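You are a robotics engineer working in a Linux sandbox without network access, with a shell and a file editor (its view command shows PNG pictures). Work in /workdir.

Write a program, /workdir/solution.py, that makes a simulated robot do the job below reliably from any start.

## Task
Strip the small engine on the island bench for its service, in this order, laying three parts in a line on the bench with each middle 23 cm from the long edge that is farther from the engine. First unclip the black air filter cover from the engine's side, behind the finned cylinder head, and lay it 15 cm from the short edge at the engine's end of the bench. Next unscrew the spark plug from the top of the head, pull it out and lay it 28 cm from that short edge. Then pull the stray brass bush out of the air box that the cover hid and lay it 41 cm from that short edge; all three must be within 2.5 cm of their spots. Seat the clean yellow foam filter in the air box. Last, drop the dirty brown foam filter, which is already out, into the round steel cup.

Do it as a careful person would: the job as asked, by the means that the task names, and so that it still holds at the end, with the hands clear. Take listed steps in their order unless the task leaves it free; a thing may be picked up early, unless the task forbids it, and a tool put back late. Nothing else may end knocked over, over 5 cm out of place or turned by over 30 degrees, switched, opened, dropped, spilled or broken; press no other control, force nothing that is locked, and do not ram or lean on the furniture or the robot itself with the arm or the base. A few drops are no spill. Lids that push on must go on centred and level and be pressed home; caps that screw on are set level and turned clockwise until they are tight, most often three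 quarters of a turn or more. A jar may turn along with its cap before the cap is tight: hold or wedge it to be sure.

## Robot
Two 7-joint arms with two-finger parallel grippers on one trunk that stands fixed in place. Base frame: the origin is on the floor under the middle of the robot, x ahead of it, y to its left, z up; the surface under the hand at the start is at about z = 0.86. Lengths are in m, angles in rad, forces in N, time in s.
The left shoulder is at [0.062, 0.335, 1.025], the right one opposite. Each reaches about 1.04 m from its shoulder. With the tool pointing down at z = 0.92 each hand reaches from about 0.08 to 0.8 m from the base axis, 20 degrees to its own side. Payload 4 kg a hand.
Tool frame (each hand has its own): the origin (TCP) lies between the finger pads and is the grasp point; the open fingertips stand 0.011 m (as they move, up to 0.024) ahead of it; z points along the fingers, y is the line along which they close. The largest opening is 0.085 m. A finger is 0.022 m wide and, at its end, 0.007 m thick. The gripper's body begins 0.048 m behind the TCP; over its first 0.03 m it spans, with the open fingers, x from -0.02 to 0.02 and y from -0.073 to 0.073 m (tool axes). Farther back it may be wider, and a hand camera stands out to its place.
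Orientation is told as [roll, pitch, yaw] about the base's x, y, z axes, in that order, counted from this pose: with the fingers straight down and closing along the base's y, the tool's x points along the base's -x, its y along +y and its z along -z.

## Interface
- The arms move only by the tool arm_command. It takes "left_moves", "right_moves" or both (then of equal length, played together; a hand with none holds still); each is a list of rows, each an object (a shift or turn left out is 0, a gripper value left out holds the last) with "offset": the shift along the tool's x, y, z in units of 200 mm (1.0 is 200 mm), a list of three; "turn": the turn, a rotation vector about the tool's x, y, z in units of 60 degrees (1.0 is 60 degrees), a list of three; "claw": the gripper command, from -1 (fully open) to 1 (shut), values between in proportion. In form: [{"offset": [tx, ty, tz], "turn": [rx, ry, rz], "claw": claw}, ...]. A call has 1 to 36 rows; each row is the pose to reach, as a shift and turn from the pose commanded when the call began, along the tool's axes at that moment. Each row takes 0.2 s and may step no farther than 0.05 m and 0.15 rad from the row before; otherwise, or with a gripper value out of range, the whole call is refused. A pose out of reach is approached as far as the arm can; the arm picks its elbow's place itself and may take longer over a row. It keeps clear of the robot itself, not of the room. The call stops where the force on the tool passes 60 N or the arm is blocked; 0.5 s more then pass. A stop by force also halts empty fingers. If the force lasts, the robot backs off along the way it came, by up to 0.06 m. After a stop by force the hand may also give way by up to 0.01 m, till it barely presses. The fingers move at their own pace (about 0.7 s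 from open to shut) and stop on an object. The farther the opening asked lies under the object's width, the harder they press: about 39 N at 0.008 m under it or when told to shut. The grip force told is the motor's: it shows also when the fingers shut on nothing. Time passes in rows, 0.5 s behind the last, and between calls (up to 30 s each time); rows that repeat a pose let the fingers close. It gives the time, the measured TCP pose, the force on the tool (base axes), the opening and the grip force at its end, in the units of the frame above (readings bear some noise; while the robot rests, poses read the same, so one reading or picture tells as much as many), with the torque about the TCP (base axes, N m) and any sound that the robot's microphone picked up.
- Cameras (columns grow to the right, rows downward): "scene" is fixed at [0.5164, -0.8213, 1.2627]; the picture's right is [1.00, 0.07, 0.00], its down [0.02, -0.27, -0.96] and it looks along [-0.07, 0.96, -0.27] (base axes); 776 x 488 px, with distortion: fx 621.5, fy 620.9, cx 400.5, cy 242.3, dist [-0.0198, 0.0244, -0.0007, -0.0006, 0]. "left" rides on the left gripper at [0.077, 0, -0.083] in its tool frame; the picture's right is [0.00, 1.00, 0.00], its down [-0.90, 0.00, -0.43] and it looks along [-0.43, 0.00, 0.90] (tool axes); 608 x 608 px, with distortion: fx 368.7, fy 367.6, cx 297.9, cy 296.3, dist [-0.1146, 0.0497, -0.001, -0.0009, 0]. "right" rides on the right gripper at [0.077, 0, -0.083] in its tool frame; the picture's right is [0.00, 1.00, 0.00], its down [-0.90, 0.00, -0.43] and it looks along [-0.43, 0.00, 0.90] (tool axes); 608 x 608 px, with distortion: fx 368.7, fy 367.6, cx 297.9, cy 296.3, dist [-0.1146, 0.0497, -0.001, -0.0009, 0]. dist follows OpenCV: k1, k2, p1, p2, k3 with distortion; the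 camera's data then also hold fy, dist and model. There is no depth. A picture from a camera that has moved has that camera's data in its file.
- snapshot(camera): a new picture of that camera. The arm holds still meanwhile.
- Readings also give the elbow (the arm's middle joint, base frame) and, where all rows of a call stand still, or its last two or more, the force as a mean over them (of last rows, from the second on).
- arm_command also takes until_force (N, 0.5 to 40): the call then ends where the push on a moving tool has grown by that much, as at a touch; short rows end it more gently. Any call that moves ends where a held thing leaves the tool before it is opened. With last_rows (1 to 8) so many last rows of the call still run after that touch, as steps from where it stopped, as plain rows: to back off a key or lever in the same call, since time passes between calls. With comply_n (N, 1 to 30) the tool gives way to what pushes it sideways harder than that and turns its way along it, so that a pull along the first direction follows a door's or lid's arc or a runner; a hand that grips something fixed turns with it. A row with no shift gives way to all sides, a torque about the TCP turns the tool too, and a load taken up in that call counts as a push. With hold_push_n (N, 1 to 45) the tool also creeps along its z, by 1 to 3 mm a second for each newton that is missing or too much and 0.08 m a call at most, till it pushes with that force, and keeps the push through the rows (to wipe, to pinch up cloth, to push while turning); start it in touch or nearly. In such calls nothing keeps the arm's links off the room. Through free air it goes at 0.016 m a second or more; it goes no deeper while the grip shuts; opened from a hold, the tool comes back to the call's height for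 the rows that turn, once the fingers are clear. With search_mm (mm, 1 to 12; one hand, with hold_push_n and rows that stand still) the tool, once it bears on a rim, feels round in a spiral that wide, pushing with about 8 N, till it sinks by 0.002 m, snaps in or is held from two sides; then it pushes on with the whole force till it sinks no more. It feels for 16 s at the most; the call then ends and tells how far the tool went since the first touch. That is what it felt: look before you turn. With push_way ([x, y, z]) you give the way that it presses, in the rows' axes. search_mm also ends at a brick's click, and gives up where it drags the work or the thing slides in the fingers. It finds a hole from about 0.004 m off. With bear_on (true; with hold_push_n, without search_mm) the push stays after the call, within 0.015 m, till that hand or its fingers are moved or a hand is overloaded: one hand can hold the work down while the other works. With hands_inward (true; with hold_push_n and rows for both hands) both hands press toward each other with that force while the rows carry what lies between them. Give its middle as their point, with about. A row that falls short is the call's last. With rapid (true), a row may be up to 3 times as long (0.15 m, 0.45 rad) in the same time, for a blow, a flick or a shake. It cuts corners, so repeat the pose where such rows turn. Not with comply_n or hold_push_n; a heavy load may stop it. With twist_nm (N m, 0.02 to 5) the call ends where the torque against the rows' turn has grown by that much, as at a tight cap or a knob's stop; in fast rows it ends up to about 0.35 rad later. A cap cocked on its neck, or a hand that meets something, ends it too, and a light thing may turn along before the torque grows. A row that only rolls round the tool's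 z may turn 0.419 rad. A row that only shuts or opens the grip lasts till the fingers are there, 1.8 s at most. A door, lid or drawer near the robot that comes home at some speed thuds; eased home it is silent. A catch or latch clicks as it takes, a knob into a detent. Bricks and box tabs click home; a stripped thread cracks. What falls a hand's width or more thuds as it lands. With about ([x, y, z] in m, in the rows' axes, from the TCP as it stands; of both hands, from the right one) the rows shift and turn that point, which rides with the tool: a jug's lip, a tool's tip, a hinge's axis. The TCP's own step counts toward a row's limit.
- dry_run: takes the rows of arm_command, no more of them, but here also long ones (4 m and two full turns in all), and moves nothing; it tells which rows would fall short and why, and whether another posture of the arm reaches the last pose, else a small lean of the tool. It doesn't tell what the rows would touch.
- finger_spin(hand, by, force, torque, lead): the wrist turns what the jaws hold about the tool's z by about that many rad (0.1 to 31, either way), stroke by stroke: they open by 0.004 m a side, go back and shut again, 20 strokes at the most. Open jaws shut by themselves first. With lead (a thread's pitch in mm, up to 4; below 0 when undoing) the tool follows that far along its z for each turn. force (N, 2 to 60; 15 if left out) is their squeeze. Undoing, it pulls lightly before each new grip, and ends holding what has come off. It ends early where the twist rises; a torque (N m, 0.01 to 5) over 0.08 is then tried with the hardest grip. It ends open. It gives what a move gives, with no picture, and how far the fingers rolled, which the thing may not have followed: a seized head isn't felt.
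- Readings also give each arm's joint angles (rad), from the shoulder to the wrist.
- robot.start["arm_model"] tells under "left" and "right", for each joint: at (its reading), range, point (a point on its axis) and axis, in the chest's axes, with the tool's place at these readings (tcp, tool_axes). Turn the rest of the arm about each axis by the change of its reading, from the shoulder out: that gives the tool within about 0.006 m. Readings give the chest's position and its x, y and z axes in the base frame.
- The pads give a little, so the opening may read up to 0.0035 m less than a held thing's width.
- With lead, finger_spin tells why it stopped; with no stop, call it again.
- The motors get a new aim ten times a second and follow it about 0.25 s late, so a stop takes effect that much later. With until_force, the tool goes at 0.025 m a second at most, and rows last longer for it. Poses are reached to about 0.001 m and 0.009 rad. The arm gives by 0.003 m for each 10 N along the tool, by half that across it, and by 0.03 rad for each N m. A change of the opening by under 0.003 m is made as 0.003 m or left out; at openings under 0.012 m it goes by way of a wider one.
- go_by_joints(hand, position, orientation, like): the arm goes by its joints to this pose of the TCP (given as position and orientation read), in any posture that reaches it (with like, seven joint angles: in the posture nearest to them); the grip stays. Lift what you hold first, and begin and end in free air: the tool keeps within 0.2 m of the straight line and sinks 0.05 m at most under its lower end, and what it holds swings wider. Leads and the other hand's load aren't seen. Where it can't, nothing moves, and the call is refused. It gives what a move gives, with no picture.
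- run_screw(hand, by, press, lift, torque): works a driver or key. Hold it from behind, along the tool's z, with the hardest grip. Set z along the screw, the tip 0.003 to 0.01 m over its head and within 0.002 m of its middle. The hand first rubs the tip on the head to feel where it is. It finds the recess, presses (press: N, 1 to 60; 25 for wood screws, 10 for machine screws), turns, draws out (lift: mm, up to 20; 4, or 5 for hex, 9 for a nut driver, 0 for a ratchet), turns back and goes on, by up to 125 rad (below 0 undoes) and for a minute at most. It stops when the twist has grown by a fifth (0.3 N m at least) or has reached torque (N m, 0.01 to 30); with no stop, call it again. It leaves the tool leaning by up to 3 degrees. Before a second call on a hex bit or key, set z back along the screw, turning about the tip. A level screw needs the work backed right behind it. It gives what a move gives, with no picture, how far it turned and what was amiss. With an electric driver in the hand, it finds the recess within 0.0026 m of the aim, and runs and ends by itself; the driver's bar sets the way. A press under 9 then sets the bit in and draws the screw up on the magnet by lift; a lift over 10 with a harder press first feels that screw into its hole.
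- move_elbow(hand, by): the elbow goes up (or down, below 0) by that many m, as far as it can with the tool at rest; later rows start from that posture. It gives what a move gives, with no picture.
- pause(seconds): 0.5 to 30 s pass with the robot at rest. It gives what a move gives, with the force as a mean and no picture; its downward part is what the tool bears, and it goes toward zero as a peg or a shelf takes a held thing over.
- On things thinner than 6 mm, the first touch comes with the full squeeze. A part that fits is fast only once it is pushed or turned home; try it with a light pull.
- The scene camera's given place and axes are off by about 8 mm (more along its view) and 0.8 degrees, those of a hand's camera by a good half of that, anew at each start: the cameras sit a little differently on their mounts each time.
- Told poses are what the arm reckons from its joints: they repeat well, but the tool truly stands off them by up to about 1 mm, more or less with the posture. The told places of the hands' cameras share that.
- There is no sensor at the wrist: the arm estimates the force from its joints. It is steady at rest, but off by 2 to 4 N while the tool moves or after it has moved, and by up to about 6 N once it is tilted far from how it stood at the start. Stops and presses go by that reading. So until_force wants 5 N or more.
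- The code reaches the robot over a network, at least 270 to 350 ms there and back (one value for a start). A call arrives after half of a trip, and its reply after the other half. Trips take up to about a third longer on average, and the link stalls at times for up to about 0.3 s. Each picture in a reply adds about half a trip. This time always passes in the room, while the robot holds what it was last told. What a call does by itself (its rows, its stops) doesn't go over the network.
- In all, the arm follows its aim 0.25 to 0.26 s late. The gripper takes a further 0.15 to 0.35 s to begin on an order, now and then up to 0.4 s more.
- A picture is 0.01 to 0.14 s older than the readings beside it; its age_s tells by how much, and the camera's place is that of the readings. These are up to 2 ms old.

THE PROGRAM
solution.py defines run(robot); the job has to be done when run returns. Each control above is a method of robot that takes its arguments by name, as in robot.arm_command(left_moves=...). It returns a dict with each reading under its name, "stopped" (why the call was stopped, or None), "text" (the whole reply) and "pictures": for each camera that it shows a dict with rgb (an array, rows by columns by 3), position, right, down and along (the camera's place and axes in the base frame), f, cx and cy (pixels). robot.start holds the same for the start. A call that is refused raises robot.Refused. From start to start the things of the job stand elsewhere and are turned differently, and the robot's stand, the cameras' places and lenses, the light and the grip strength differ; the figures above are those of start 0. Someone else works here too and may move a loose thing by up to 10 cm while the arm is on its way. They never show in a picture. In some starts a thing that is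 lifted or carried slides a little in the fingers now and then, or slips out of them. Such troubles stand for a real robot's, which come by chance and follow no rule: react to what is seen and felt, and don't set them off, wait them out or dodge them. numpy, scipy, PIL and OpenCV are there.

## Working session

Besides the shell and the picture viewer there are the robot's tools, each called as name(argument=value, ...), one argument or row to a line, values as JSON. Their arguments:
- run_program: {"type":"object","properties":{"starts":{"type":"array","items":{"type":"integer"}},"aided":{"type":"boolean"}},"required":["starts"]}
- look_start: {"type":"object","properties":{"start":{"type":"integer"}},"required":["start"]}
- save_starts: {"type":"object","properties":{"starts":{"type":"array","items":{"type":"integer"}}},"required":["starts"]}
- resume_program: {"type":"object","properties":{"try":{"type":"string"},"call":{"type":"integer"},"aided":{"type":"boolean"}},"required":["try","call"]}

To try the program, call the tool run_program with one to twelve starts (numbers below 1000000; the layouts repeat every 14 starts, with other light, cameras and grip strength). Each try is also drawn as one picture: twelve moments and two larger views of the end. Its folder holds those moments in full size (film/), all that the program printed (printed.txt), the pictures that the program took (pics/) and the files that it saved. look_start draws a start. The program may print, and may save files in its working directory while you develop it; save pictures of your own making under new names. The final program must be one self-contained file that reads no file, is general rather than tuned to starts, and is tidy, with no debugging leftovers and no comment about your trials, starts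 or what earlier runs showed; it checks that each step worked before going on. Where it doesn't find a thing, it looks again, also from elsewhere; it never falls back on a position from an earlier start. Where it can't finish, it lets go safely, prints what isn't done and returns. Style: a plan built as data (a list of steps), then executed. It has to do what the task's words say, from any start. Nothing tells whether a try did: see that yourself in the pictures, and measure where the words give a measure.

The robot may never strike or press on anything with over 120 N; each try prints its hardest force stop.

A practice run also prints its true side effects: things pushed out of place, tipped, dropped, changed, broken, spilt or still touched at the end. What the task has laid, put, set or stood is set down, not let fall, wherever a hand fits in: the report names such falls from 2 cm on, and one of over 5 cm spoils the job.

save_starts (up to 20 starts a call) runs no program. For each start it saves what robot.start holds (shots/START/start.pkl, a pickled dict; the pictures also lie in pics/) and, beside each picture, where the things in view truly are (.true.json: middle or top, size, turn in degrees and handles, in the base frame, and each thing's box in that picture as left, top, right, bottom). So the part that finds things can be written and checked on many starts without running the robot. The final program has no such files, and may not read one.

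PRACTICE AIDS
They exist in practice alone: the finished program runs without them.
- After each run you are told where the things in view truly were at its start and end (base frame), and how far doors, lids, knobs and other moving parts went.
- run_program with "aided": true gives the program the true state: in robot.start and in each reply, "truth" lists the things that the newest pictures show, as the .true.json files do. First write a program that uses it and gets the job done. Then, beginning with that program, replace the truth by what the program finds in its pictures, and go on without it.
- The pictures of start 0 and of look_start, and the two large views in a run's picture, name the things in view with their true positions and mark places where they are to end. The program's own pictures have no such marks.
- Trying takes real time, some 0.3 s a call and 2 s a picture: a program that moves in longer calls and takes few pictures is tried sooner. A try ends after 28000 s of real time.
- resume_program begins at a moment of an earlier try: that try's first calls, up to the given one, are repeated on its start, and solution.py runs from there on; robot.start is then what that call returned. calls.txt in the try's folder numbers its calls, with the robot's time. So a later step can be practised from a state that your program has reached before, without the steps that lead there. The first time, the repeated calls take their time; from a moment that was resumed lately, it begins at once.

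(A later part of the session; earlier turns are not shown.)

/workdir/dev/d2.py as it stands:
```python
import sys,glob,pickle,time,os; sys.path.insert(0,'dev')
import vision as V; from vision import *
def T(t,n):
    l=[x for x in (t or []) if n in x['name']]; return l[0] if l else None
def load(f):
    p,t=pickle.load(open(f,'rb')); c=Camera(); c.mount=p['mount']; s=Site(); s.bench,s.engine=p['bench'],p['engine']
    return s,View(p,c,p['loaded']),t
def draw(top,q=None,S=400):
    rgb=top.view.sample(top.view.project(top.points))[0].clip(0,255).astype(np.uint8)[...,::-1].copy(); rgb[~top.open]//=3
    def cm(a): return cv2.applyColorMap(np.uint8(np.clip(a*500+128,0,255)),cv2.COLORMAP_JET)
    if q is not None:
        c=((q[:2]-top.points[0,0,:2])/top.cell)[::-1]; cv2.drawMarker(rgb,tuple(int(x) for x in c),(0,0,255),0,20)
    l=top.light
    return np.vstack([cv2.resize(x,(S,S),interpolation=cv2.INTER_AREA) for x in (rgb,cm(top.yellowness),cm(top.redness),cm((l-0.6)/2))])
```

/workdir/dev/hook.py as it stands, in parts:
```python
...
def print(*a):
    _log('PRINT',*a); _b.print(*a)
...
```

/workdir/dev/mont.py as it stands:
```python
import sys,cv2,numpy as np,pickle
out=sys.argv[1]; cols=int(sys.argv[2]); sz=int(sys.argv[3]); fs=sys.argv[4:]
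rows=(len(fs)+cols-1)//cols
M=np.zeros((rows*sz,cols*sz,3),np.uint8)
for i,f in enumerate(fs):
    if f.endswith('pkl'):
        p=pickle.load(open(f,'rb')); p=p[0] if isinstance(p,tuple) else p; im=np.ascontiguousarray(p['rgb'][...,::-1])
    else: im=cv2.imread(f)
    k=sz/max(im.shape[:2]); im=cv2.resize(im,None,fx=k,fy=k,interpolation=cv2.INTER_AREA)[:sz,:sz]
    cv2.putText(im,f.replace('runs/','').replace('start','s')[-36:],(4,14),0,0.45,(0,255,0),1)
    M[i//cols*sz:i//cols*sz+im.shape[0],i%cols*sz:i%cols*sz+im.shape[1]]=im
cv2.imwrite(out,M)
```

run_program(
  starts=[110,111,112,113,114,115],
  aided=true,
)

```text
start 110: the program ran to its end; ended at 384 s after 202 calls; force stops 0; side effects: spare bush20 was dropped, not set down; old plug was dropped, not set down; sooty spark plug was let fall 7 cm into its place; bronze bush was let fall 21 cm into its place; picture: runs/009_start110/film.png
truly, at the start (base frame, m): air filter cover middle [0.53, 0.305, 1.036], turned 0.0 degrees; island bench top top [1.0, 0.07, 0.86], turned 0.0 degrees; sooty spark plug middle [0.42, 0.27, 1.067], turned 0.0 degrees; new foam air filter middle [0.32, 0.05, 0.872]; engine air box top [0.53, 0.305, 0.989], turned 0.0 degrees; dirty foam air filter middle [0.72, -0.2, 0.872]; steel parts cup middle [0.464, -0.265, 0.885], turned 167.0 degrees; front left head bolt middle [0.376, 0.226, 1.051], turned to 150.0 degrees (shut 0.0, open 240.0); back left head bolt middle [0.376, 0.314, 1.051], turned to 240.0 degrees (shut 0.0, open 240.0); front right head bolt middle [0.464, 0.226, 1.051], turned to 150.0 degrees (shut 0.0, open 240.0); back right head bolt middle [0.464, 0.314, 1.051], turned to 240.0 degrees (shut 0.0, open 240.0); oil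 filler cap middle [0.508, 0.215, 0.991], turned 0.0 degrees; engine flywheel middle [0.328, 0.27, 0.937], turned to 0.0 degrees (shut 0.0, open 360.0); nut bin middle [0.24, 0.17, 0.88], turned 180.0 degrees; hex nut middle [0.24, 0.205, 0.868], turned 180.0 degrees; hex nut middle [0.24, 0.172, 0.868], turned -160.0 degrees
truly, at the end (base frame, m): air filter cover middle [0.336, -0.103, 0.876], turned -4.0 degrees; sooty spark plug middle [0.479, -0.103, 0.87], turned -42.0 degrees; bronze bush middle [0.598, 0.067, 0.866], turned -160.0 degrees; new foam air filter middle [0.526, 0.305, 1.001]; engine air box top [0.53, 0.305, 0.989], turned 0.0 degrees; dirty foam air filter middle [0.464, -0.267, 0.891]; steel parts cup middle [0.464, -0.265, 0.885], turned 167.0 degrees; back left head bolt middle [0.376, 0.314, 1.051], turned to 240.0 degrees (shut 0.0, open 240.0); back right head bolt middle [0.464, 0.314, 1.051], turned to 240.0 degrees (shut 0.0, open 240.0); front left head bolt middle [0.376, 0.226, 1.051], turned to 150.0 degrees (shut 0.0, open 240.0); front right head bolt middle [0.464, 0.226, 1.051], turned to 150.0 degrees (shut 0.0, open 240.0); engine flywheel middle [0.328, 0.27, 0.937], turned to 0.0 degrees (shut 0.0, open 360.0); combination wrench middle [0.571, 0.04, 0.864], turned 0.0 degrees; oil filler cap middle [0.508, 0.215, 0.991], turned 0.0 degrees; combination wrench middle [0.579, 0.095, 0.865], turned 180.0 degrees; hex bar with a burr middle [0.83, -0.04, 0.865], turned 180.0 degrees
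truly, parts that move: front left head bolt turns from 0 (shut) to 240 (open) degrees: 150 at the start, 150 to 150 on the way, 150 at the end; back left head bolt turns from 0 (shut) to 240 (open) degrees: 240 at the start, 240 to 240 on the way, 240 at the end; front right head bolt turns from 0 (shut) to 240 (open) degrees: 150 at the start, 150 to 150 on the way, 150 at the end; back right head bolt turns from 0 (shut) to 240 (open) degrees: 240 at the start, 240 to 240 on the way, 240 at the end; engine flywheel turns from 0 (shut) to 360 (open) degrees: 0 at the start, 0 to 0 on the way, 0 at the end; front left wheel nut turns from 0 (shut) to 240 (open) degrees: 150 at the start, 150 to 150 on the way, 150 at the end; back left wheel nut turns from 0 (shut) to 240 (open) degrees: 240 at the start, 240 to 240 on the way, 240 at the end; front right wheel nut turns from 0 (shut) to 240 (open) degrees: 240 at the start, 240 to 240 on the way, 240 at the end
DROP spark plug 24/31 from [0.052, -0.318, 0.965] to [([-0.009, -0.373, 0.87], 90)]
unscrew the spark plug and lay it on its spot: it slipped out of the fingers
DROP brass bush 8/21 from [0.143, -0.152, 1.131] to [([0.156, -0.199, 0.866], 0)]
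pull out the brass bush and lay it on its spot: it slipped out of the fingers
pull out the brass bush and lay it on its spot: the fingers missed the brass bush
FAILED pull out the brass bush and lay it on its spot
DROP clean filter 15/20 from [0.093, 0.014, 1.131] to [([0.106, 0.035, 1.001], None)]
seat the clean filter in the air box: it slipped out of the fingers
DROP dirty filter 4/5 from [0.046, -0.536, 0.965] to [([0.044, -0.537, 0.891], None)]
drop the dirty filter into the steel cup: it slipped out of the fingers
drop the dirty filter into the steel cup: something is in the hand's way
FAILED drop the dirty filter into the steel cup

start 111: the program ran to its end; ended at 351 s after 185 calls; force stops 0; side effects: old plug was dropped, not set down; sooty spark plug was let fall 9 cm into its place; picture: runs/009_start111/film.png
truly, at the start (base frame, m): air filter cover middle [0.53, 0.355, 1.036], turned 0.0 degrees; island bench top top [1.0, 0.12, 0.86], turned 0.0 degrees; sooty spark plug middle [0.42, 0.32, 1.067], turned 0.0 degrees; new foam air filter middle [0.32, 0.1, 0.872]; engine air box top [0.53, 0.355, 0.989], turned 0.0 degrees; dirty foam air filter middle [0.72, -0.15, 0.872]; steel parts cup middle [0.554, -0.183, 0.885], turned 132.0 degrees; back left head bolt middle [0.376, 0.364, 1.051], turned to 240.0 degrees (shut 0.0, open 240.0); back right head bolt middle [0.464, 0.364, 1.051], turned to 240.0 degrees (shut 0.0, open 240.0); front left head bolt middle [0.376, 0.276, 1.051], turned to 150.0 degrees (shut 0.0, open 240.0); front right head bolt middle [0.464, 0.276, 1.051], turned to 150.0 degrees (shut 0.0, open 240.0); oil filler cap middle [0.508, 0.265, 0.991], turned 0.0 degrees; engine flywheel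 middle [0.328, 0.32, 0.937], turned to 0.0 degrees (shut 0.0, open 360.0)
truly, at the end (base frame, m): air filter cover middle [0.35, -0.048, 0.876], turned 0.0 degrees; sooty spark plug middle [0.481, -0.048, 0.87], turned 38.0 degrees; bronze bush middle [0.61, -0.047, 0.866], turned 143.0 degrees; new foam air filter middle [0.528, 0.354, 1.001]; engine air box top [0.53, 0.355, 0.989], turned 0.0 degrees; dirty foam air filter middle [0.554, -0.183, 0.888]; steel parts cup middle [0.554, -0.183, 0.885], turned 132.0 degrees; back left head bolt middle [0.376, 0.364, 1.051], turned to 240.0 degrees (shut 0.0, open 240.0); back right head bolt middle [0.464, 0.364, 1.051], turned to 240.0 degrees (shut 0.0, open 240.0); front left head bolt middle [0.376, 0.276, 1.051], turned to 150.0 degrees (shut 0.0, open 240.0); front right head bolt middle [0.464, 0.276, 1.051], turned to 150.0 degrees (shut 0.0, open 240.0); combination wrench middle [0.571, 0.09, 0.864], turned 0.0 degrees; engine flywheel middle [0.328, 0.32, 0.937], turned to 0.0 degrees (shut 0.0, open 360.0); oil filler cap middle [0.508, 0.265, 0.991], turned 0.0 degrees; combination wrench middle [0.579, 0.145, 0.865], turned 180.0 degrees; hex bar with a burr middle [0.83, 0.01, 0.865], turned 180.0 degrees
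truly, parts that move: back left head bolt turns from 0 (shut) to 240 (open) degrees: 240 at the start, 240 to 240 on the way, 240 at the end; back right head bolt turns from 0 (shut) to 240 (open) degrees: 240 at the start, 240 to 240 on the way, 240 at the end; front left head bolt turns from 0 (shut) to 240 (open) degrees: 150 at the start, 150 to 150 on the way, 150 at the end; front right head bolt turns from 0 (shut) to 240 (open) degrees: 150 at the start, 150 to 150 on the way, 150 at the end; engine flywheel turns from 0 (shut) to 360 (open) degrees: 0 at the start, 0 to 0 on the way, 0 at the end; front left wheel nut turns from 0 (shut) to 240 (open) degrees: 150 at the start, 150 to 150 on the way, 150 at the end; back left wheel nut turns from 0 (shut) to 240 (open) degrees: 240 at the start, 240 to 240 on the way, 240 at the end; front right wheel nut turns from 0 (shut) to 240 (open) degrees: 240 at the start, 240 to 240 on the way, 240 at the end
DROP spark plug 27/31 from [0.059, -0.355, 0.965] to [([0.072, -0.294, 0.87], 90)]
unscrew the spark plug and lay it on its spot: it slipped out of the fingers
DROP clean filter 7/21 from [-0.051, -0.162, 1.131] to [([-0.047, -0.164, 0.872], None)]
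seat the clean filter in the air box: it slipped out of the fingers
DROP dirty filter 2/5 from [0.115, -0.509, 0.988] to [([0.134, -0.503, 0.888], None)]
drop the dirty filter into the steel cup: it slipped out of the fingers
drop the dirty filter into the steel cup: something is in the hand's way
FAILED drop the dirty filter into the steel cup

start 112: the program ran to its end; ended at 369 s after 198 calls; force stops 0; side effects: old plug on the floor; picture: runs/009_start112/film.png
truly, at the start (base frame, m): air filter cover middle [0.58, 0.305, 1.036], turned 0.0 degrees; island bench top top [1.05, 0.07, 0.86], turned 0.0 degrees; sooty spark plug middle [0.47, 0.27, 1.067], turned 0.0 degrees; new foam air filter middle [0.37, 0.05, 0.872]; engine air box top [0.58, 0.305, 0.989], turned 0.0 degrees; dirty foam air filter middle [0.77, -0.2, 0.872]; steel parts cup middle [0.659, -0.194, 0.885], turned -143.0 degrees; front left head bolt middle [0.426, 0.226, 1.051], turned to 150.0 degrees (shut 0.0, open 240.0); back left head bolt middle [0.426, 0.314, 1.051], turned to 240.0 degrees (shut 0.0, open 240.0); front right head bolt middle [0.514, 0.226, 1.051], turned to 150.0 degrees (shut 0.0, open 240.0); back right head bolt middle [0.514, 0.314, 1.051], turned to 240.0 degrees (shut 0.0, open 240.0); engine flywheel middle [0.378, 0.27, 0.937], turned to 0.0 degrees (shut 0.0, open 360.0); oil filler cap middle [0.558, 0.215, 0.991], turned 0.0 degrees; nut bin middle [0.29, 0.17, 0.88], turned 180.0 degrees; hex nut middle [0.29, 0.172, 0.868], turned -160.0 degrees; hex nut middle [0.29, 0.205, 0.868], turned 180.0 degrees
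truly, at the end (base frame, m): air filter cover middle [0.401, -0.1, 0.876], turned 0.0 degrees; bronze bush middle [0.661, -0.099, 0.866], turned 148.0 degrees; new foam air filter middle [0.582, 0.305, 1.001]; engine air box top [0.58, 0.305, 0.989], turned 0.0 degrees; dirty foam air filter middle [0.66, -0.196, 0.875]; steel parts cup middle [0.659, -0.194, 0.885], turned -143.0 degrees; back left head bolt middle [0.426, 0.314, 1.051], turned to 240.0 degrees (shut 0.0, open 240.0); combination wrench middle [0.621, 0.04, 0.864], turned 0.0 degrees; back right head bolt middle [0.514, 0.314, 1.051], turned to 240.0 degrees (shut 0.0, open 240.0); hex bar with a burr middle [0.88, -0.04, 0.865], turned 180.0 degrees; front left head bolt middle [0.426, 0.226, 1.051], turned to 150.0 degrees (shut 0.0, open 240.0); combination wrench middle [0.629, 0.095, 0.865], turned 180.0 degrees; front right head bolt middle [0.514, 0.226, 1.051], turned to 150.0 degrees (shut 0.0, open 240.0); long rusty bolt middle [0.883, 0.015, 0.868], turned 180.0 degrees; engine flywheel middle [0.378, 0.27, 0.937], turned to 0.0 degrees (shut 0.0, open 360.0); short rusty bolt middle [0.883, 0.05, 0.868], turned 180.0 degrees
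truly, parts that move: front left head bolt turns from 0 (shut) to 240 (open) degrees: 150 at the start, 150 to 150 on the way, 150 at the end; back left head bolt turns from 0 (shut) to 240 (open) degrees: 240 at the start, 240 to 240 on the way, 240 at the end; front right head bolt turns from 0 (shut) to 240 (open) degrees: 150 at the start, 150 to 150 on the way, 150 at the end; back right head bolt turns from 0 (shut) to 240 (open) degrees: 240 at the start, 240 to 240 on the way, 240 at the end; engine flywheel turns from 0 (shut) to 360 (open) degrees: 0 at the start, 0 to 0 on the way, 0 at the end; front left wheel nut turns from 0 (shut) to 240 (open) degrees: 150 at the start, 150 to 150 on the way, 150 at the end; back left wheel nut turns from 0 (shut) to 240 (open) degrees: 240 at the start, 240 to 240 on the way, 240 at the end; front right wheel nut turns from 0 (shut) to 240 (open) degrees: 240 at the start, 240 to 240 on the way, 240 at the end
DROP spark plug 0/31 from [-0.0, 0.0, 1.131] to [([-0.69, 0.581, 0.01], 90)]
unscrew the spark plug and lay it on its spot: it slipped out of the fingers
unscrew the spark plug and lay it on its spot: the fingers missed the spark plug
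FAILED unscrew the spark plug and lay it on its spot
DROP clean filter 4/21 from [-0.085, -0.201, 1.054] to [([-0.049, -0.191, 0.872], None)]
seat the clean filter in the air box: it slipped out of the fingers
DROP dirty filter 4/5 from [0.191, -0.463, 0.965] to [([0.19, -0.466, 0.875], None)]
drop the dirty filter into the steel cup: it slipped out of the fingers
drop the dirty filter into the steel cup: something is in the hand's way
FAILED drop the dirty filter into the steel cup

start 113: the program ran to its end; ended at 352 s after 189 calls; force stops 0; side effects: none; picture: runs/009_start113/film.png
truly, at the start (base frame, m): air filter cover middle [0.58, 0.405, 1.036], turned 0.0 degrees; island bench top top [1.05, 0.17, 0.86], turned 0.0 degrees; sooty spark plug middle [0.47, 0.37, 1.067], turned 0.0 degrees; new foam air filter middle [0.37, 0.15, 0.872]; engine air box top [0.58, 0.405, 0.989], turned 0.0 degrees; dirty foam air filter middle [0.77, -0.1, 0.872]; steel parts cup middle [0.659, -0.179, 0.885], turned 75.0 degrees; back left head bolt middle [0.426, 0.414, 1.051], turned to 240.0 degrees (shut 0.0, open 240.0); front left head bolt middle [0.426, 0.326, 1.051], turned to 150.0 degrees (shut 0.0, open 240.0); engine flywheel middle [0.378, 0.37, 0.937], turned to 0.0 degrees (shut 0.0, open 360.0)
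truly, at the end (base frame, m): air filter cover middle [0.4, -0.002, 0.876], turned 0.0 degrees; sooty spark plug middle [0.53, -0.005, 0.87], turned 156.0 degrees; bronze bush middle [0.661, -0.001, 0.866], turned 143.0 degrees; new foam air filter middle [0.579, 0.407, 1.001]; engine air box top [0.58, 0.405, 0.989], turned 0.0 degrees; dirty foam air filter middle [0.658, -0.18, 0.89]; steel parts cup middle [0.659, -0.179, 0.885], turned 75.0 degrees; back left head bolt middle [0.426, 0.414, 1.051], turned to 240.0 degrees (shut 0.0, open 240.0); front left head bolt middle [0.426, 0.326, 1.051], turned to 150.0 degrees (shut 0.0, open 240.0); back right head bolt middle [0.514, 0.414, 1.051], turned to 240.0 degrees (shut 0.0, open 240.0); front right head bolt middle [0.514, 0.326, 1.051], turned to 150.0 degrees (shut 0.0, open 240.0); engine flywheel middle [0.378, 0.37, 0.937], turned to 0.0 degrees (shut 0.0, open 360.0); oil filler cap middle [0.558, 0.315, 0.991], turned 0.0 degrees; combination wrench middle [0.621, 0.14, 0.864], turned 0.0 degrees; hex bar with a burr middle [0.88, 0.06, 0.865], turned -180.0 degrees; hex nut middle [0.29, 0.305, 0.868], turned -180.0 degrees
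truly, parts that move: back left head bolt turns from 0 (shut) to 240 (open) degrees: 240 at the start, 240 to 240 on the way, 240 at the end; front left head bolt turns from 0 (shut) to 240 (open) degrees: 150 at the start, 150 to 150 on the way, 150 at the end; engine flywheel turns from 0 (shut) to 360 (open) degrees: 0 at the start, 0 to 0 on the way, 0 at the end; front right head bolt turns from 0 (shut) to 240 (open) degrees: 150 at the start, 150 to 150 on the way, 150 at the end; back right head bolt turns from 0 (shut) to 240 (open) degrees: 240 at the start, 240 to 240 on the way, 240 at the end; front left wheel nut turns from 0 (shut) to 240 (open) degrees: 150 at the start, 150 to 150 on the way, 150 at the end; back left wheel nut turns from 0 (shut) to 240 (open) degrees: 240 at the start, 240 to 240 on the way, 240 at the end; front right wheel nut turns from 0 (shut) to 240 (open) degrees: 240 at the start, 240 to 240 on the way, 240 at the end
DROP spark plug 9/31 from [0.02, -0.12, 1.131] to [([0.029, -0.277, 0.87], 90)]
unscrew the spark plug and lay it on its spot: it slipped out of the fingers
DROP clean filter 7/20 from [-0.046, -0.155, 1.131] to [([-0.033, -0.154, 0.872], None)]
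seat the clean filter in the air box: it slipped out of the fingers
DROP dirty filter 4/5 from [0.191, -0.552, 0.965] to [([0.189, -0.55, 0.89], None)]
drop the dirty filter into the steel cup: it slipped out of the fingers
drop the dirty filter into the steel cup: something is in the hand's way
FAILED drop the dirty filter into the steel cup

start 114: the program ran to its end; ended at 415 s after 231 calls; force stops 0; side effects: old plug was dropped, not set down; air cover was dropped, not set down; spare bush20 was dropped, not set down; bronze bush was let fall 7 cm into its place; picture: runs/009_start114/film.png
truly, at the start (base frame, m): air filter cover middle [0.63, 0.355, 1.036], turned 0.0 degrees; island bench top top [1.1, 0.12, 0.86], turned 0.0 degrees; sooty spark plug middle [0.52, 0.32, 1.067], turned 0.0 degrees; new foam air filter middle [0.42, 0.1, 0.872]; engine air box top [0.63, 0.355, 0.989], turned 0.0 degrees; dirty foam air filter middle [0.82, -0.15, 0.872]; steel parts cup middle [0.44, -0.175, 0.885], turned 78.0 degrees; front left head bolt middle [0.476, 0.276, 1.051], turned to 150.0 degrees (shut 0.0, open 240.0); back left head bolt middle [0.476, 0.364, 1.051], turned to 240.0 degrees (shut 0.0, open 240.0); front right head bolt middle [0.564, 0.276, 1.051], turned to 150.0 degrees (shut 0.0, open 240.0); engine flywheel middle [0.428, 0.32, 0.937], turned to 0.0 degrees (shut 0.0, open 360.0); back right head bolt middle [0.564, 0.364, 1.051], turned to 240.0 degrees (shut 0.0, open 240.0); nut bin middle [0.34, 0.22, 0.88], turned -180.0 degrees; hex nut middle [0.34, 0.222, 0.868], turned -160.0 degrees; hex nut middle [0.34, 0.255, 0.868], turned -180.0 degrees; hex nut middle [0.34, 0.189, 0.868], turned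 -140.0 degrees
truly, at the end (base frame, m): air filter cover middle [0.448, -0.05, 0.876], turned -10.0 degrees; island bench top top [1.1, 0.12, 0.86], turned 0.0 degrees; sooty spark plug middle [0.758, 0.383, 0.87], turned -15.0 degrees; new foam air filter middle [0.625, 0.352, 1.013]; engine air box top [0.63, 0.355, 0.989], turned 0.0 degrees; dirty foam air filter middle [0.44, -0.176, 0.892]; steel parts cup middle [0.44, -0.175, 0.885], turned 78.0 degrees; back left head bolt middle [0.476, 0.364, 1.051], turned to 240.0 degrees (shut 0.0, open 240.0); front left head bolt middle [0.476, 0.276, 1.051], turned to 150.0 degrees (shut 0.0, open 240.0); back right head bolt middle [0.564, 0.364, 1.051], turned to 240.0 degrees (shut 0.0, open 240.0); engine flywheel middle [0.428, 0.32, 0.937], turned to 0.0 degrees (shut 0.0, open 360.0); front right head bolt middle [0.564, 0.276, 1.051], turned to 150.0 degrees (shut 0.0, open 240.0); combination wrench middle [0.671, 0.09, 0.864], turned 0.0 degrees; oil filler cap middle [0.608, 0.265, 0.991], turned 0.0 degrees; nut bin middle [0.34, 0.22, 0.88], turned -180.0 degrees; combination wrench middle [0.679, 0.145, 0.865], turned -180.0 degrees
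truly, parts that move: front left head bolt turns from 0 (shut) to 240 (open) degrees: 150 at the start, 150 to 150 on the way, 150 at the end; back left head bolt turns from 0 (shut) to 240 (open) degrees: 240 at the start, 240 to 240 on the way, 240 at the end; front right head bolt turns from 0 (shut) to 240 (open) degrees: 150 at the start, 150 to 150 on the way, 150 at the end; engine flywheel turns from 0 (shut) to 360 (open) degrees: 0 at the start, 0 to 0 on the way, 0 at the end; back right head bolt turns from 0 (shut) to 240 (open) degrees: 240 at the start, 240 to 240 on the way, 240 at the end; front left wheel nut turns from 0 (shut) to 240 (open) degrees: 150 at the start, 150 to 150 on the way, 150 at the end; back left wheel nut turns from 0 (shut) to 240 (open) degrees: 240 at the start, 240 to 240 on the way, 240 at the end; grease gun lever turns from 0 (shut) to 14 (open) degrees: -0 at the start, -0 to -0 on the way, -0 at the end
DROP air filter cover 10/22 from [0.015, -0.181, 1.101] to [([0.005, -0.184, 0.88], 5)]
unclip the air filter cover and lay it on its spot: it slipped out of the fingers
DROP spark plug 3/31 from [0.007, -0.04, 1.131] to [([0.238, 0.063, 0.87], 90)]
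unscrew the spark plug and lay it on its spot: it slipped out of the fingers
unscrew the spark plug and lay it on its spot: the fingers missed the spark plug
FAILED unscrew the spark plug and lay it on its spot
DROP brass bush 0/21 from [0.105, 0.036, 1.099] to [([0.11, 0.041, 0.995], 0)]
pull out the brass bush and lay it on its spot: it slipped out of the fingers
pull out the brass bush and lay it on its spot: something is in the hand's way
FAILED pull out the brass bush and lay it on its spot
DROP clean filter 15/20 from [0.093, 0.014, 1.131] to [([0.105, 0.033, 1.013], None)]
seat the clean filter in the air box: it slipped out of the fingers
DROP dirty filter 1/5 from [-0.113, -0.51, 1.011] to [([-0.08, -0.496, 0.892], None)]
drop the dirty filter into the steel cup: it slipped out of the fingers
drop the dirty filter into the steel cup: something is in the hand's way
FAILED drop the dirty filter into the steel cup

start 115: the program ran to its end; ended at 403 s after 206 calls; force stops 0; side effects: none; picture: runs/009_start115/film.png
truly, at the start (base frame, m): air filter cover middle [0.53, 0.305, 1.036], turned 0.0 degrees; island bench top top [1.0, 0.07, 0.86], turned 0.0 degrees; sooty spark plug middle [0.42, 0.27, 1.067], turned 0.0 degrees; new foam air filter middle [0.32, 0.05, 0.872]; engine air box top [0.53, 0.305, 0.989], turned 0.0 degrees; dirty foam air filter middle [0.72, -0.2, 0.872]; steel parts cup middle [0.378, -0.23, 0.885], turned -115.0 degrees; front left head bolt middle [0.376, 0.226, 1.051], turned to 150.0 degrees (shut 0.0, open 240.0); back left head bolt middle [0.376, 0.314, 1.051], turned to 240.0 degrees (shut 0.0, open 240.0); front right head bolt middle [0.464, 0.226, 1.051], turned to 150.0 degrees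 (shut 0.0, open 240.0); back right head bolt middle [0.464, 0.314, 1.051], turned to 240.0 degrees (shut 0.0, open 240.0); oil filler cap middle [0.508, 0.215, 0.991], turned 0.0 degrees; engine flywheel middle [0.328, 0.27, 0.937], turned to 0.0 degrees (shut 0.0, open 360.0); nut bin middle [0.24, 0.17, 0.88], turned 180.0 degrees; hex nut middle [0.24, 0.205, 0.868], turned 180.0 degrees; hex nut middle [0.24, 0.172, 0.868], turned -160.0 degrees
truly, at the end (base frame, m): air filter cover middle [0.35, -0.098, 0.876], turned 0.0 degrees; island bench top top [1.0, 0.07, 0.86], turned 0.0 degrees; sooty spark plug middle [0.479, -0.099, 0.87], turned 147.0 degrees; bronze bush middle [0.611, -0.095, 0.866], turned 148.0 degrees; new foam air filter middle [0.436, 0.226, 1.063]; engine air box top [0.53, 0.305, 0.989], turned 0.0 degrees; dirty foam air filter middle [0.377, -0.231, 0.875]; steel parts cup middle [0.378, -0.23, 0.885], turned -115.0 degrees; back left head bolt middle [0.376, 0.314, 1.051], turned to 240.0 degrees (shut 0.0, open 240.0); back right head bolt middle [0.464, 0.314, 1.051], turned to 240.0 degrees (shut 0.0, open 240.0); front left head bolt middle [0.376, 0.226, 1.051], turned to 150.0 degrees (shut 0.0, open 240.0); front right head bolt middle [0.464, 0.226, 1.051], turned to 150.0 degrees (shut 0.0, open 240.0); engine flywheel middle [0.328, 0.27, 0.937], turned to 0.0 degrees (shut 0.0, open 360.0); combination wrench middle [0.571, 0.04, 0.864], turned 0.0 degrees; oil filler cap middle [0.508, 0.215, 0.991], turned 0.0 degrees; combination wrench middle [0.579, 0.095, 0.865], turned 180.0 degrees
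truly, parts that move: front left head bolt turns from 0 (shut) to 240 (open) degrees: 150 at the start, 150 to 150 on the way, 150 at the end; back left head bolt turns from 0 (shut) to 240 (open) degrees: 240 at the start, 240 to 240 on the way, 240 at the end; front right head bolt turns from 0 (shut) to 240 (open) degrees: 150 at the start, 150 to 150 on the way, 150 at the end; back right head bolt turns from 0 (shut) to 240 (open) degrees: 240 at the start, 240 to 240 on the way, 240 at the end; engine flywheel turns from 0 (shut) to 360 (open) degrees: 0 at the start, 0 to 0 on the way, 0 at the end; front left wheel nut turns from 0 (shut) to 240 (open) degrees: 150 at the start, 150 to 150 on the way, 150 at the end; back left wheel nut turns from 0 (shut) to 240 (open) degrees: 240 at the start, 240 to 240 on the way, 240 at the end; grease gun lever turns from 0 (shut) to 14 (open) degrees: -0 at the start, -0 to -0 on the way, -0 at the end
DROP spark plug 20/31 from [0.044, -0.262, 0.98] to [([-0.045, -0.201, 0.87], 90)]
unscrew the spark plug and lay it on its spot: it slipped out of the fingers
DROP brass bush 4/21 from [0.122, -0.045, 1.131] to [([0.121, -0.145, 0.866], 0)]
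pull out the brass bush and lay it on its spot: it slipped out of the fingers
DROP clean filter 12/21 from [0.015, -0.057, 1.131] to [([0.016, -0.044, 1.063], None)]
seat the clean filter in the air box: it slipped out of the fingers
seat the clean filter in the air box: not right yet
FAILED seat the clean filter in the air box
DROP dirty filter 4/5 from [-0.041, -0.501, 0.965] to [([-0.043, -0.501, 0.875], None)]
drop the dirty filter into the steel cup: it slipped out of the fingers
drop the dirty filter into the steel cup: something is in the hand's way
FAILED drop the dirty filter into the steel cup
```

```bash
cd /workdir; f(){ grep -n "$2" -B$3 -A$4 runs/009_start$1/log.txt | grep -v " truth " | sed -E 's/ q \[[^]]*\]//; s/SNAP .*/SNAP/; s/^[0-9]+[-:]//; s/stopped in row ([0-9]+) \([a-z]+ hand\): the force on the tool changed.*/TOUCH \1/' | cut -c1-200; }; f 110 "missed the brass" 11 0; f 114 "in the hand's way" 7 0 | head -9; grep -n "SNAP" runs/009_start115/log.txt | grep seat | cut -c1-70 | head -20
```

```text
PRINT pull out the brass bush and lay it on its spot: it slipped out of the fingers
102 back_off/move l t 212.5 [0.5701, 0.0776, 1.0752] [0.011, 0.238, 2.798] F [0.7, -1.1, 0.2] gap 0.0 35.2  
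103 strip/fetch/locate/look_on_bench/look_at/travel/move l t 214.2 [0.4998, 0.1136, 1.1311] [0.005, 0.159, 2.674] F [0.9, -0.2, -0.2] gap 0.0 35.1  
104 strip/fetch/locate/look_on_bench/look_at/look/grip l t 216.0 [0.5002, 0.1135, 1.1306] [0.005, 0.156, 2.676] F [1.1, -0.1, -0.3] gap 0.0853 0.1  
105 strip/fetch/locate/look_on_bench/look_at/look SNAP
106 strip/fetch/travel/move l t 219.5 [0.5708, 0.0754, 0.9701] [-0.199, 0.152, 1.749] F [0.1, 0.1, -0.6] gap 0.0853 0.0  
107 strip/fetch/look SNAP
108 strip/fetch/take/grip l t 221.8 [0.5705, 0.0752, 0.9698] [-0.199, 0.152, 1.749] F [0.8, 0.1, -0.6] gap 0.038 0.2  
109 strip/fetch/take/move l t 222.9 [0.571, 0.0756, 0.9315] [-0.199, 0.152, 1.749] F [0.3, 0.2, -0.3] gap 0.038 0.0  
110 strip/fetch/take/lower/move l t 225.5 [0.5706, 0.0765, 0.8903] [-0.197, 0.152, 1.74] F [-1.0, -0.7, -0.8] gap 0.038 0.1  
111 strip/fetch/take/grip l t 227.1 [0.5708, 0.0762, 0.8906] [-0.197, 0.152, 1.74] F [-0.6, -0.1, -0.2] gap 0.0 35.4  
PRINT pull out the brass bush and lay it on its spot: the fingers missed the brass bush
137 strip/fetch/locate/look_on_bench/look_at/look SNAP
138 strip/pull_bush/look_at/travel/move l t 267.2 [0.5563, 0.3536, 1.1299] [-0.003, 0.147, 3.135] F [1.5, 0.5, -2.1] gap 0.0851 0.0  
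139 strip/pull_bush/look_at/look SNAP
140 strip/pull_bush/move l t 269.0 [0.625, 0.3621, 1.1069] [-0.014, 0.244, 3.134] F [1.8, 0.9, -2.1] gap 0.0851 0.1  
141 strip/pull_bush/take/grip l t 270.6 [0.625, 0.3617, 1.107] [-0.015, 0.25, 3.134] F [1.6, 0.5, -1.4] gap 0.0381 0.0  
142 strip/pull_bush/take/move l t 271.9 [0.6254, 0.3623, 1.0575] [-0.014, 0.25, 3.134] F [1.2, 1.3, -1.1] gap 0.0381 0.1  
143 strip/pull_bush/take/lower/move l t 274.0 [0.6251, 0.3614, 1.0377] [-0.016, 0.248, 3.135] F [2.3, -0.3, 0.3] gap 0.0381 0.1 TOUCH 4
PRINT pull out the brass bush and lay it on its spot: something is in the hand's way
--
135:120 seat_filter/fetch/locate/look_on_bench/look_at/look SNAP [('ai
137:122 seat_filter/fetch/look SNAP [('air filte', [0.35, -0.098, 0.87
145:129 _run_code/seat_filter/_drop_carry SNAP [('air filte', [0.35, -
150:132 seat_filter/fetch/locate/look_on_bench/look_at/look SNAP [('ai
152:134 seat_filter/fetch/locate/look_on_bench/look_at/look SNAP [('ai
154:136 seat_filter/fetch/locate/look_on_bench/look_at/look SNAP [('ai
156:138 seat_filter/fetch/locate/look_on_bench/look_at/look SNAP [('ai
158:140 seat_filter/fetch/locate/look_on_bench/look_at/look SNAP [('ai
160:142 seat_filter/fetch/locate/look_on_bench/look_at/look SNAP [('ai
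162:144 seat_filter/fetch/locate/look_on_bench/look_at/look SNAP [('ai
164:146 seat_filter/fetch/locate/look_on_bench/look_at/look SNAP [('ai
166:148 seat_filter/fetch/locate/look_on_bench/look_at/look SNAP [('ai
168:150 seat_filter/fetch/locate/look_on_bench/look_at/look SNAP [('ai
176:158 filter_is_seated/look_at/look SNAP [('air filte', [0.35, -0.09
178:160 filter_is_seated/look_at/look SNAP [('air filte', [0.35, -0.09
```

```bash
cd /workdir; grep -E "^(105|107|110|111) " runs/009_start110/log.txt | grep -o "bronze bu[^)]*" ; python3 dev/mont.py z.png 4 420 runs/009_start110/105_l.pkl runs/009_start110/107_l.pkl runs/009_start114/139_l.pkl runs/009_start115/158_l.pkl runs/009_start115/132_l.pkl $(ls runs/009_start110/*_r.pkl | tail -2) $(ls runs/009_start114/*_l.pkl | tail -1)
```

```text
bronze bu', [0.576, 0.071, 0.866], 0
bronze bu', [0.576, 0.071, 0.866], 0
```

View /workdir/z.png

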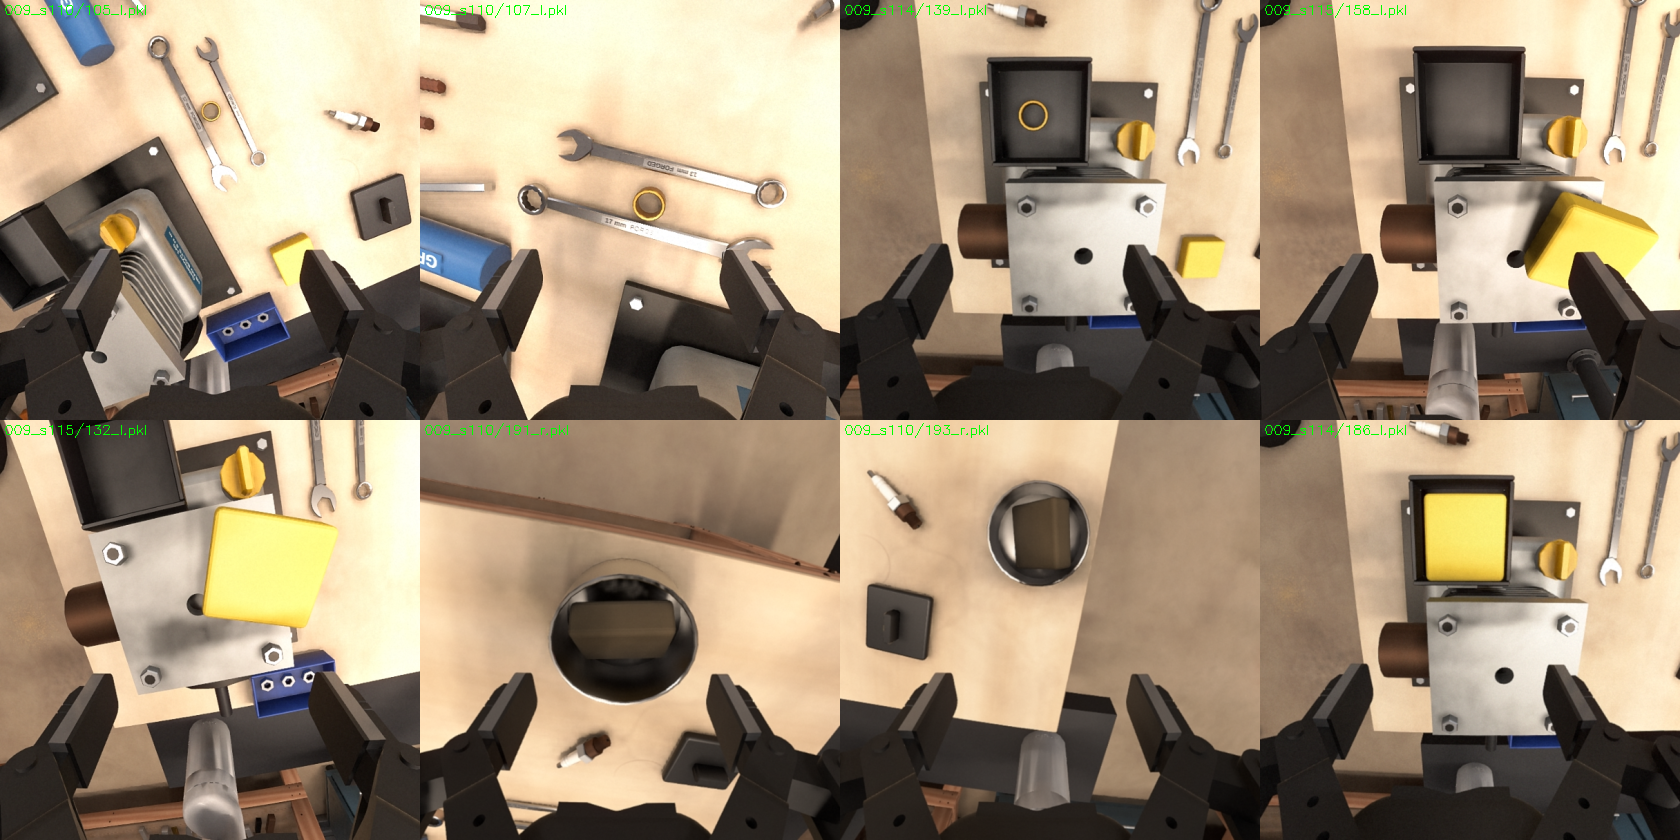

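```bash
cd /workdir; python3 - <<'E'
import json,glob,numpy as np
D={}
for f in glob.glob('shots/0/**/*.true.json',recursive=True)+glob.glob('shots/1/**/*.true.json',recursive=True)+glob.glob('shots/5/**/*.true.json',recursive=True):
    j=json.load(open(f)); L=j if isinstance(j,list) else j.get('things',j.get('objects'))
    P=[x for x in L if 'spark' in x['name']]
    if not P: continue
    P=P[0]['centre']
    for x in L:
        c=x.get('centre') or x.get('top')
        if c: D[(x['name'],round(c[0]-P[0]+0.22,2),round(c[1]-P[1]+0.6,2))]=(c[2],x.get('size'))
for k,v in sorted(D.items(),key=lambda kv:kv[0][1]):
    if k[1]<0.95 and 'bolt' not in k[0] and 'hex nut' not in k[0]: print(k,v)
E
grep -h "seat_filter/touch_down/move" runs/008_*/log.txt | grep stopped | awk '{print $8}' | sort | uniq -c | tr '\n' ' '
```

```text
('nut bin', 0.04, 0.5) (0.88, [0.072, 0.12, 0.04])
('new foam air filter', 0.12, 0.38) (0.872, None)
('engine flywheel', 0.13, 0.6) (0.937, None)
('steel parts cup', 0.15, 0.07) (0.885, [0.1, 0.1, 0.05])
('sooty spark plug', 0.22, 0.6) (1.067, [0.024, 0.021, 0.065])
('oil filler cap', 0.31, 0.54) (0.991, [0.038, 0.038, 0.026])
('air filter cover', 0.33, 0.64) (1.036, [0.086, 0.082, 0.032])
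('engine air box', 0.33, 0.64) (0.989, [0.074, 0.07])
('steel parts cup', 0.41, 0.14) (0.885, [0.1, 0.1, 0.05])
('steel parts cup', 0.41, 0.05) (0.885, [0.1, 0.1, 0.05])
('dirty foam air filter', 0.52, 0.13) (0.872, None)
('island bench top', 0.8, 0.4) (0.86, [1.56, 0.76])
      1 1.0324]       1 1.0326]       1 1.0329]       1 1.0336]       1 1.0338]       2 1.0339]       1 1.0341]       1 1.0343]       1 1.0344]       6 1.0345]       1 1.0346]       1 1.0348]       1 1.0352]       2 1.0354]       1 1.0356]       1 1.0357]       1 1.0358] 
```

```bash
cd /workdir; python3 - <<'E'
import sys; sys.path.insert(0,'dev')
from d2 import *
D={}
for f in sorted(glob.glob('runs/008_start106/*.pkl')+glob.glob('runs/009_start112/*.pkl')):
    p,t=pickle.load(open(f,'rb'))
    if p['bench'] is None: continue
    for x in t:
        c=x.get('centre') or x.get('top')
        if c: D[x['name']]=(np.round(np.subtract(c[:2],p['bench'][:2]),2).tolist(),c[2],x.get('size'))
for k,v in sorted(D.items(),key=lambda kv:kv[1][0]):
    if v[0][0]>0.3: print(k,v)
E
python3 -c "
import cv2
im=cv2.imread('start0/pics/000_scene.png'); cv2.imwrite('z.png',cv2.resize(im,None,fx=1.5,fy=1.5))"
```

```text
oil filler cap ([0.31, 0.54], 0.991, [0.038, 0.038, 0.026])
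new foam air filter ([0.33, 0.63], 1.001, None)
engine air box ([0.33, 0.63], 0.989, [0.074, 0.07])
combination wrench ([0.38, 0.42], 0.865, [0.225, 0.034, 0.01])
dirty foam air filter ([0.41, 0.13], 0.875, None)
steel parts cup ([0.41, 0.14], 0.885, [0.1, 0.1, 0.05])
bronze bush ([0.41, 0.23], 0.866, [0.026, 0.025, 0.012])
front left wheel nut ([0.54, 0.62], 0.93, None)
back left wheel nut ([0.54, 0.7], 0.93, None)
grease gun lever ([0.6, 0.44], 0.876, None)
hex bar with a burr ([0.63, 0.29], 0.865, [0.18, 0.011, 0.01])
long rusty bolt ([0.63, 0.34], 0.868, [0.108, 0.022, 0.019])
short rusty bolt ([0.63, 0.38], 0.868, [0.078, 0.022, 0.019])
grease gun ([0.65, 0.5], 0.884, [0.31, 0.056, 0.048])
island bench top ([0.8, 0.4], 0.86, [1.56, 0.76])
```

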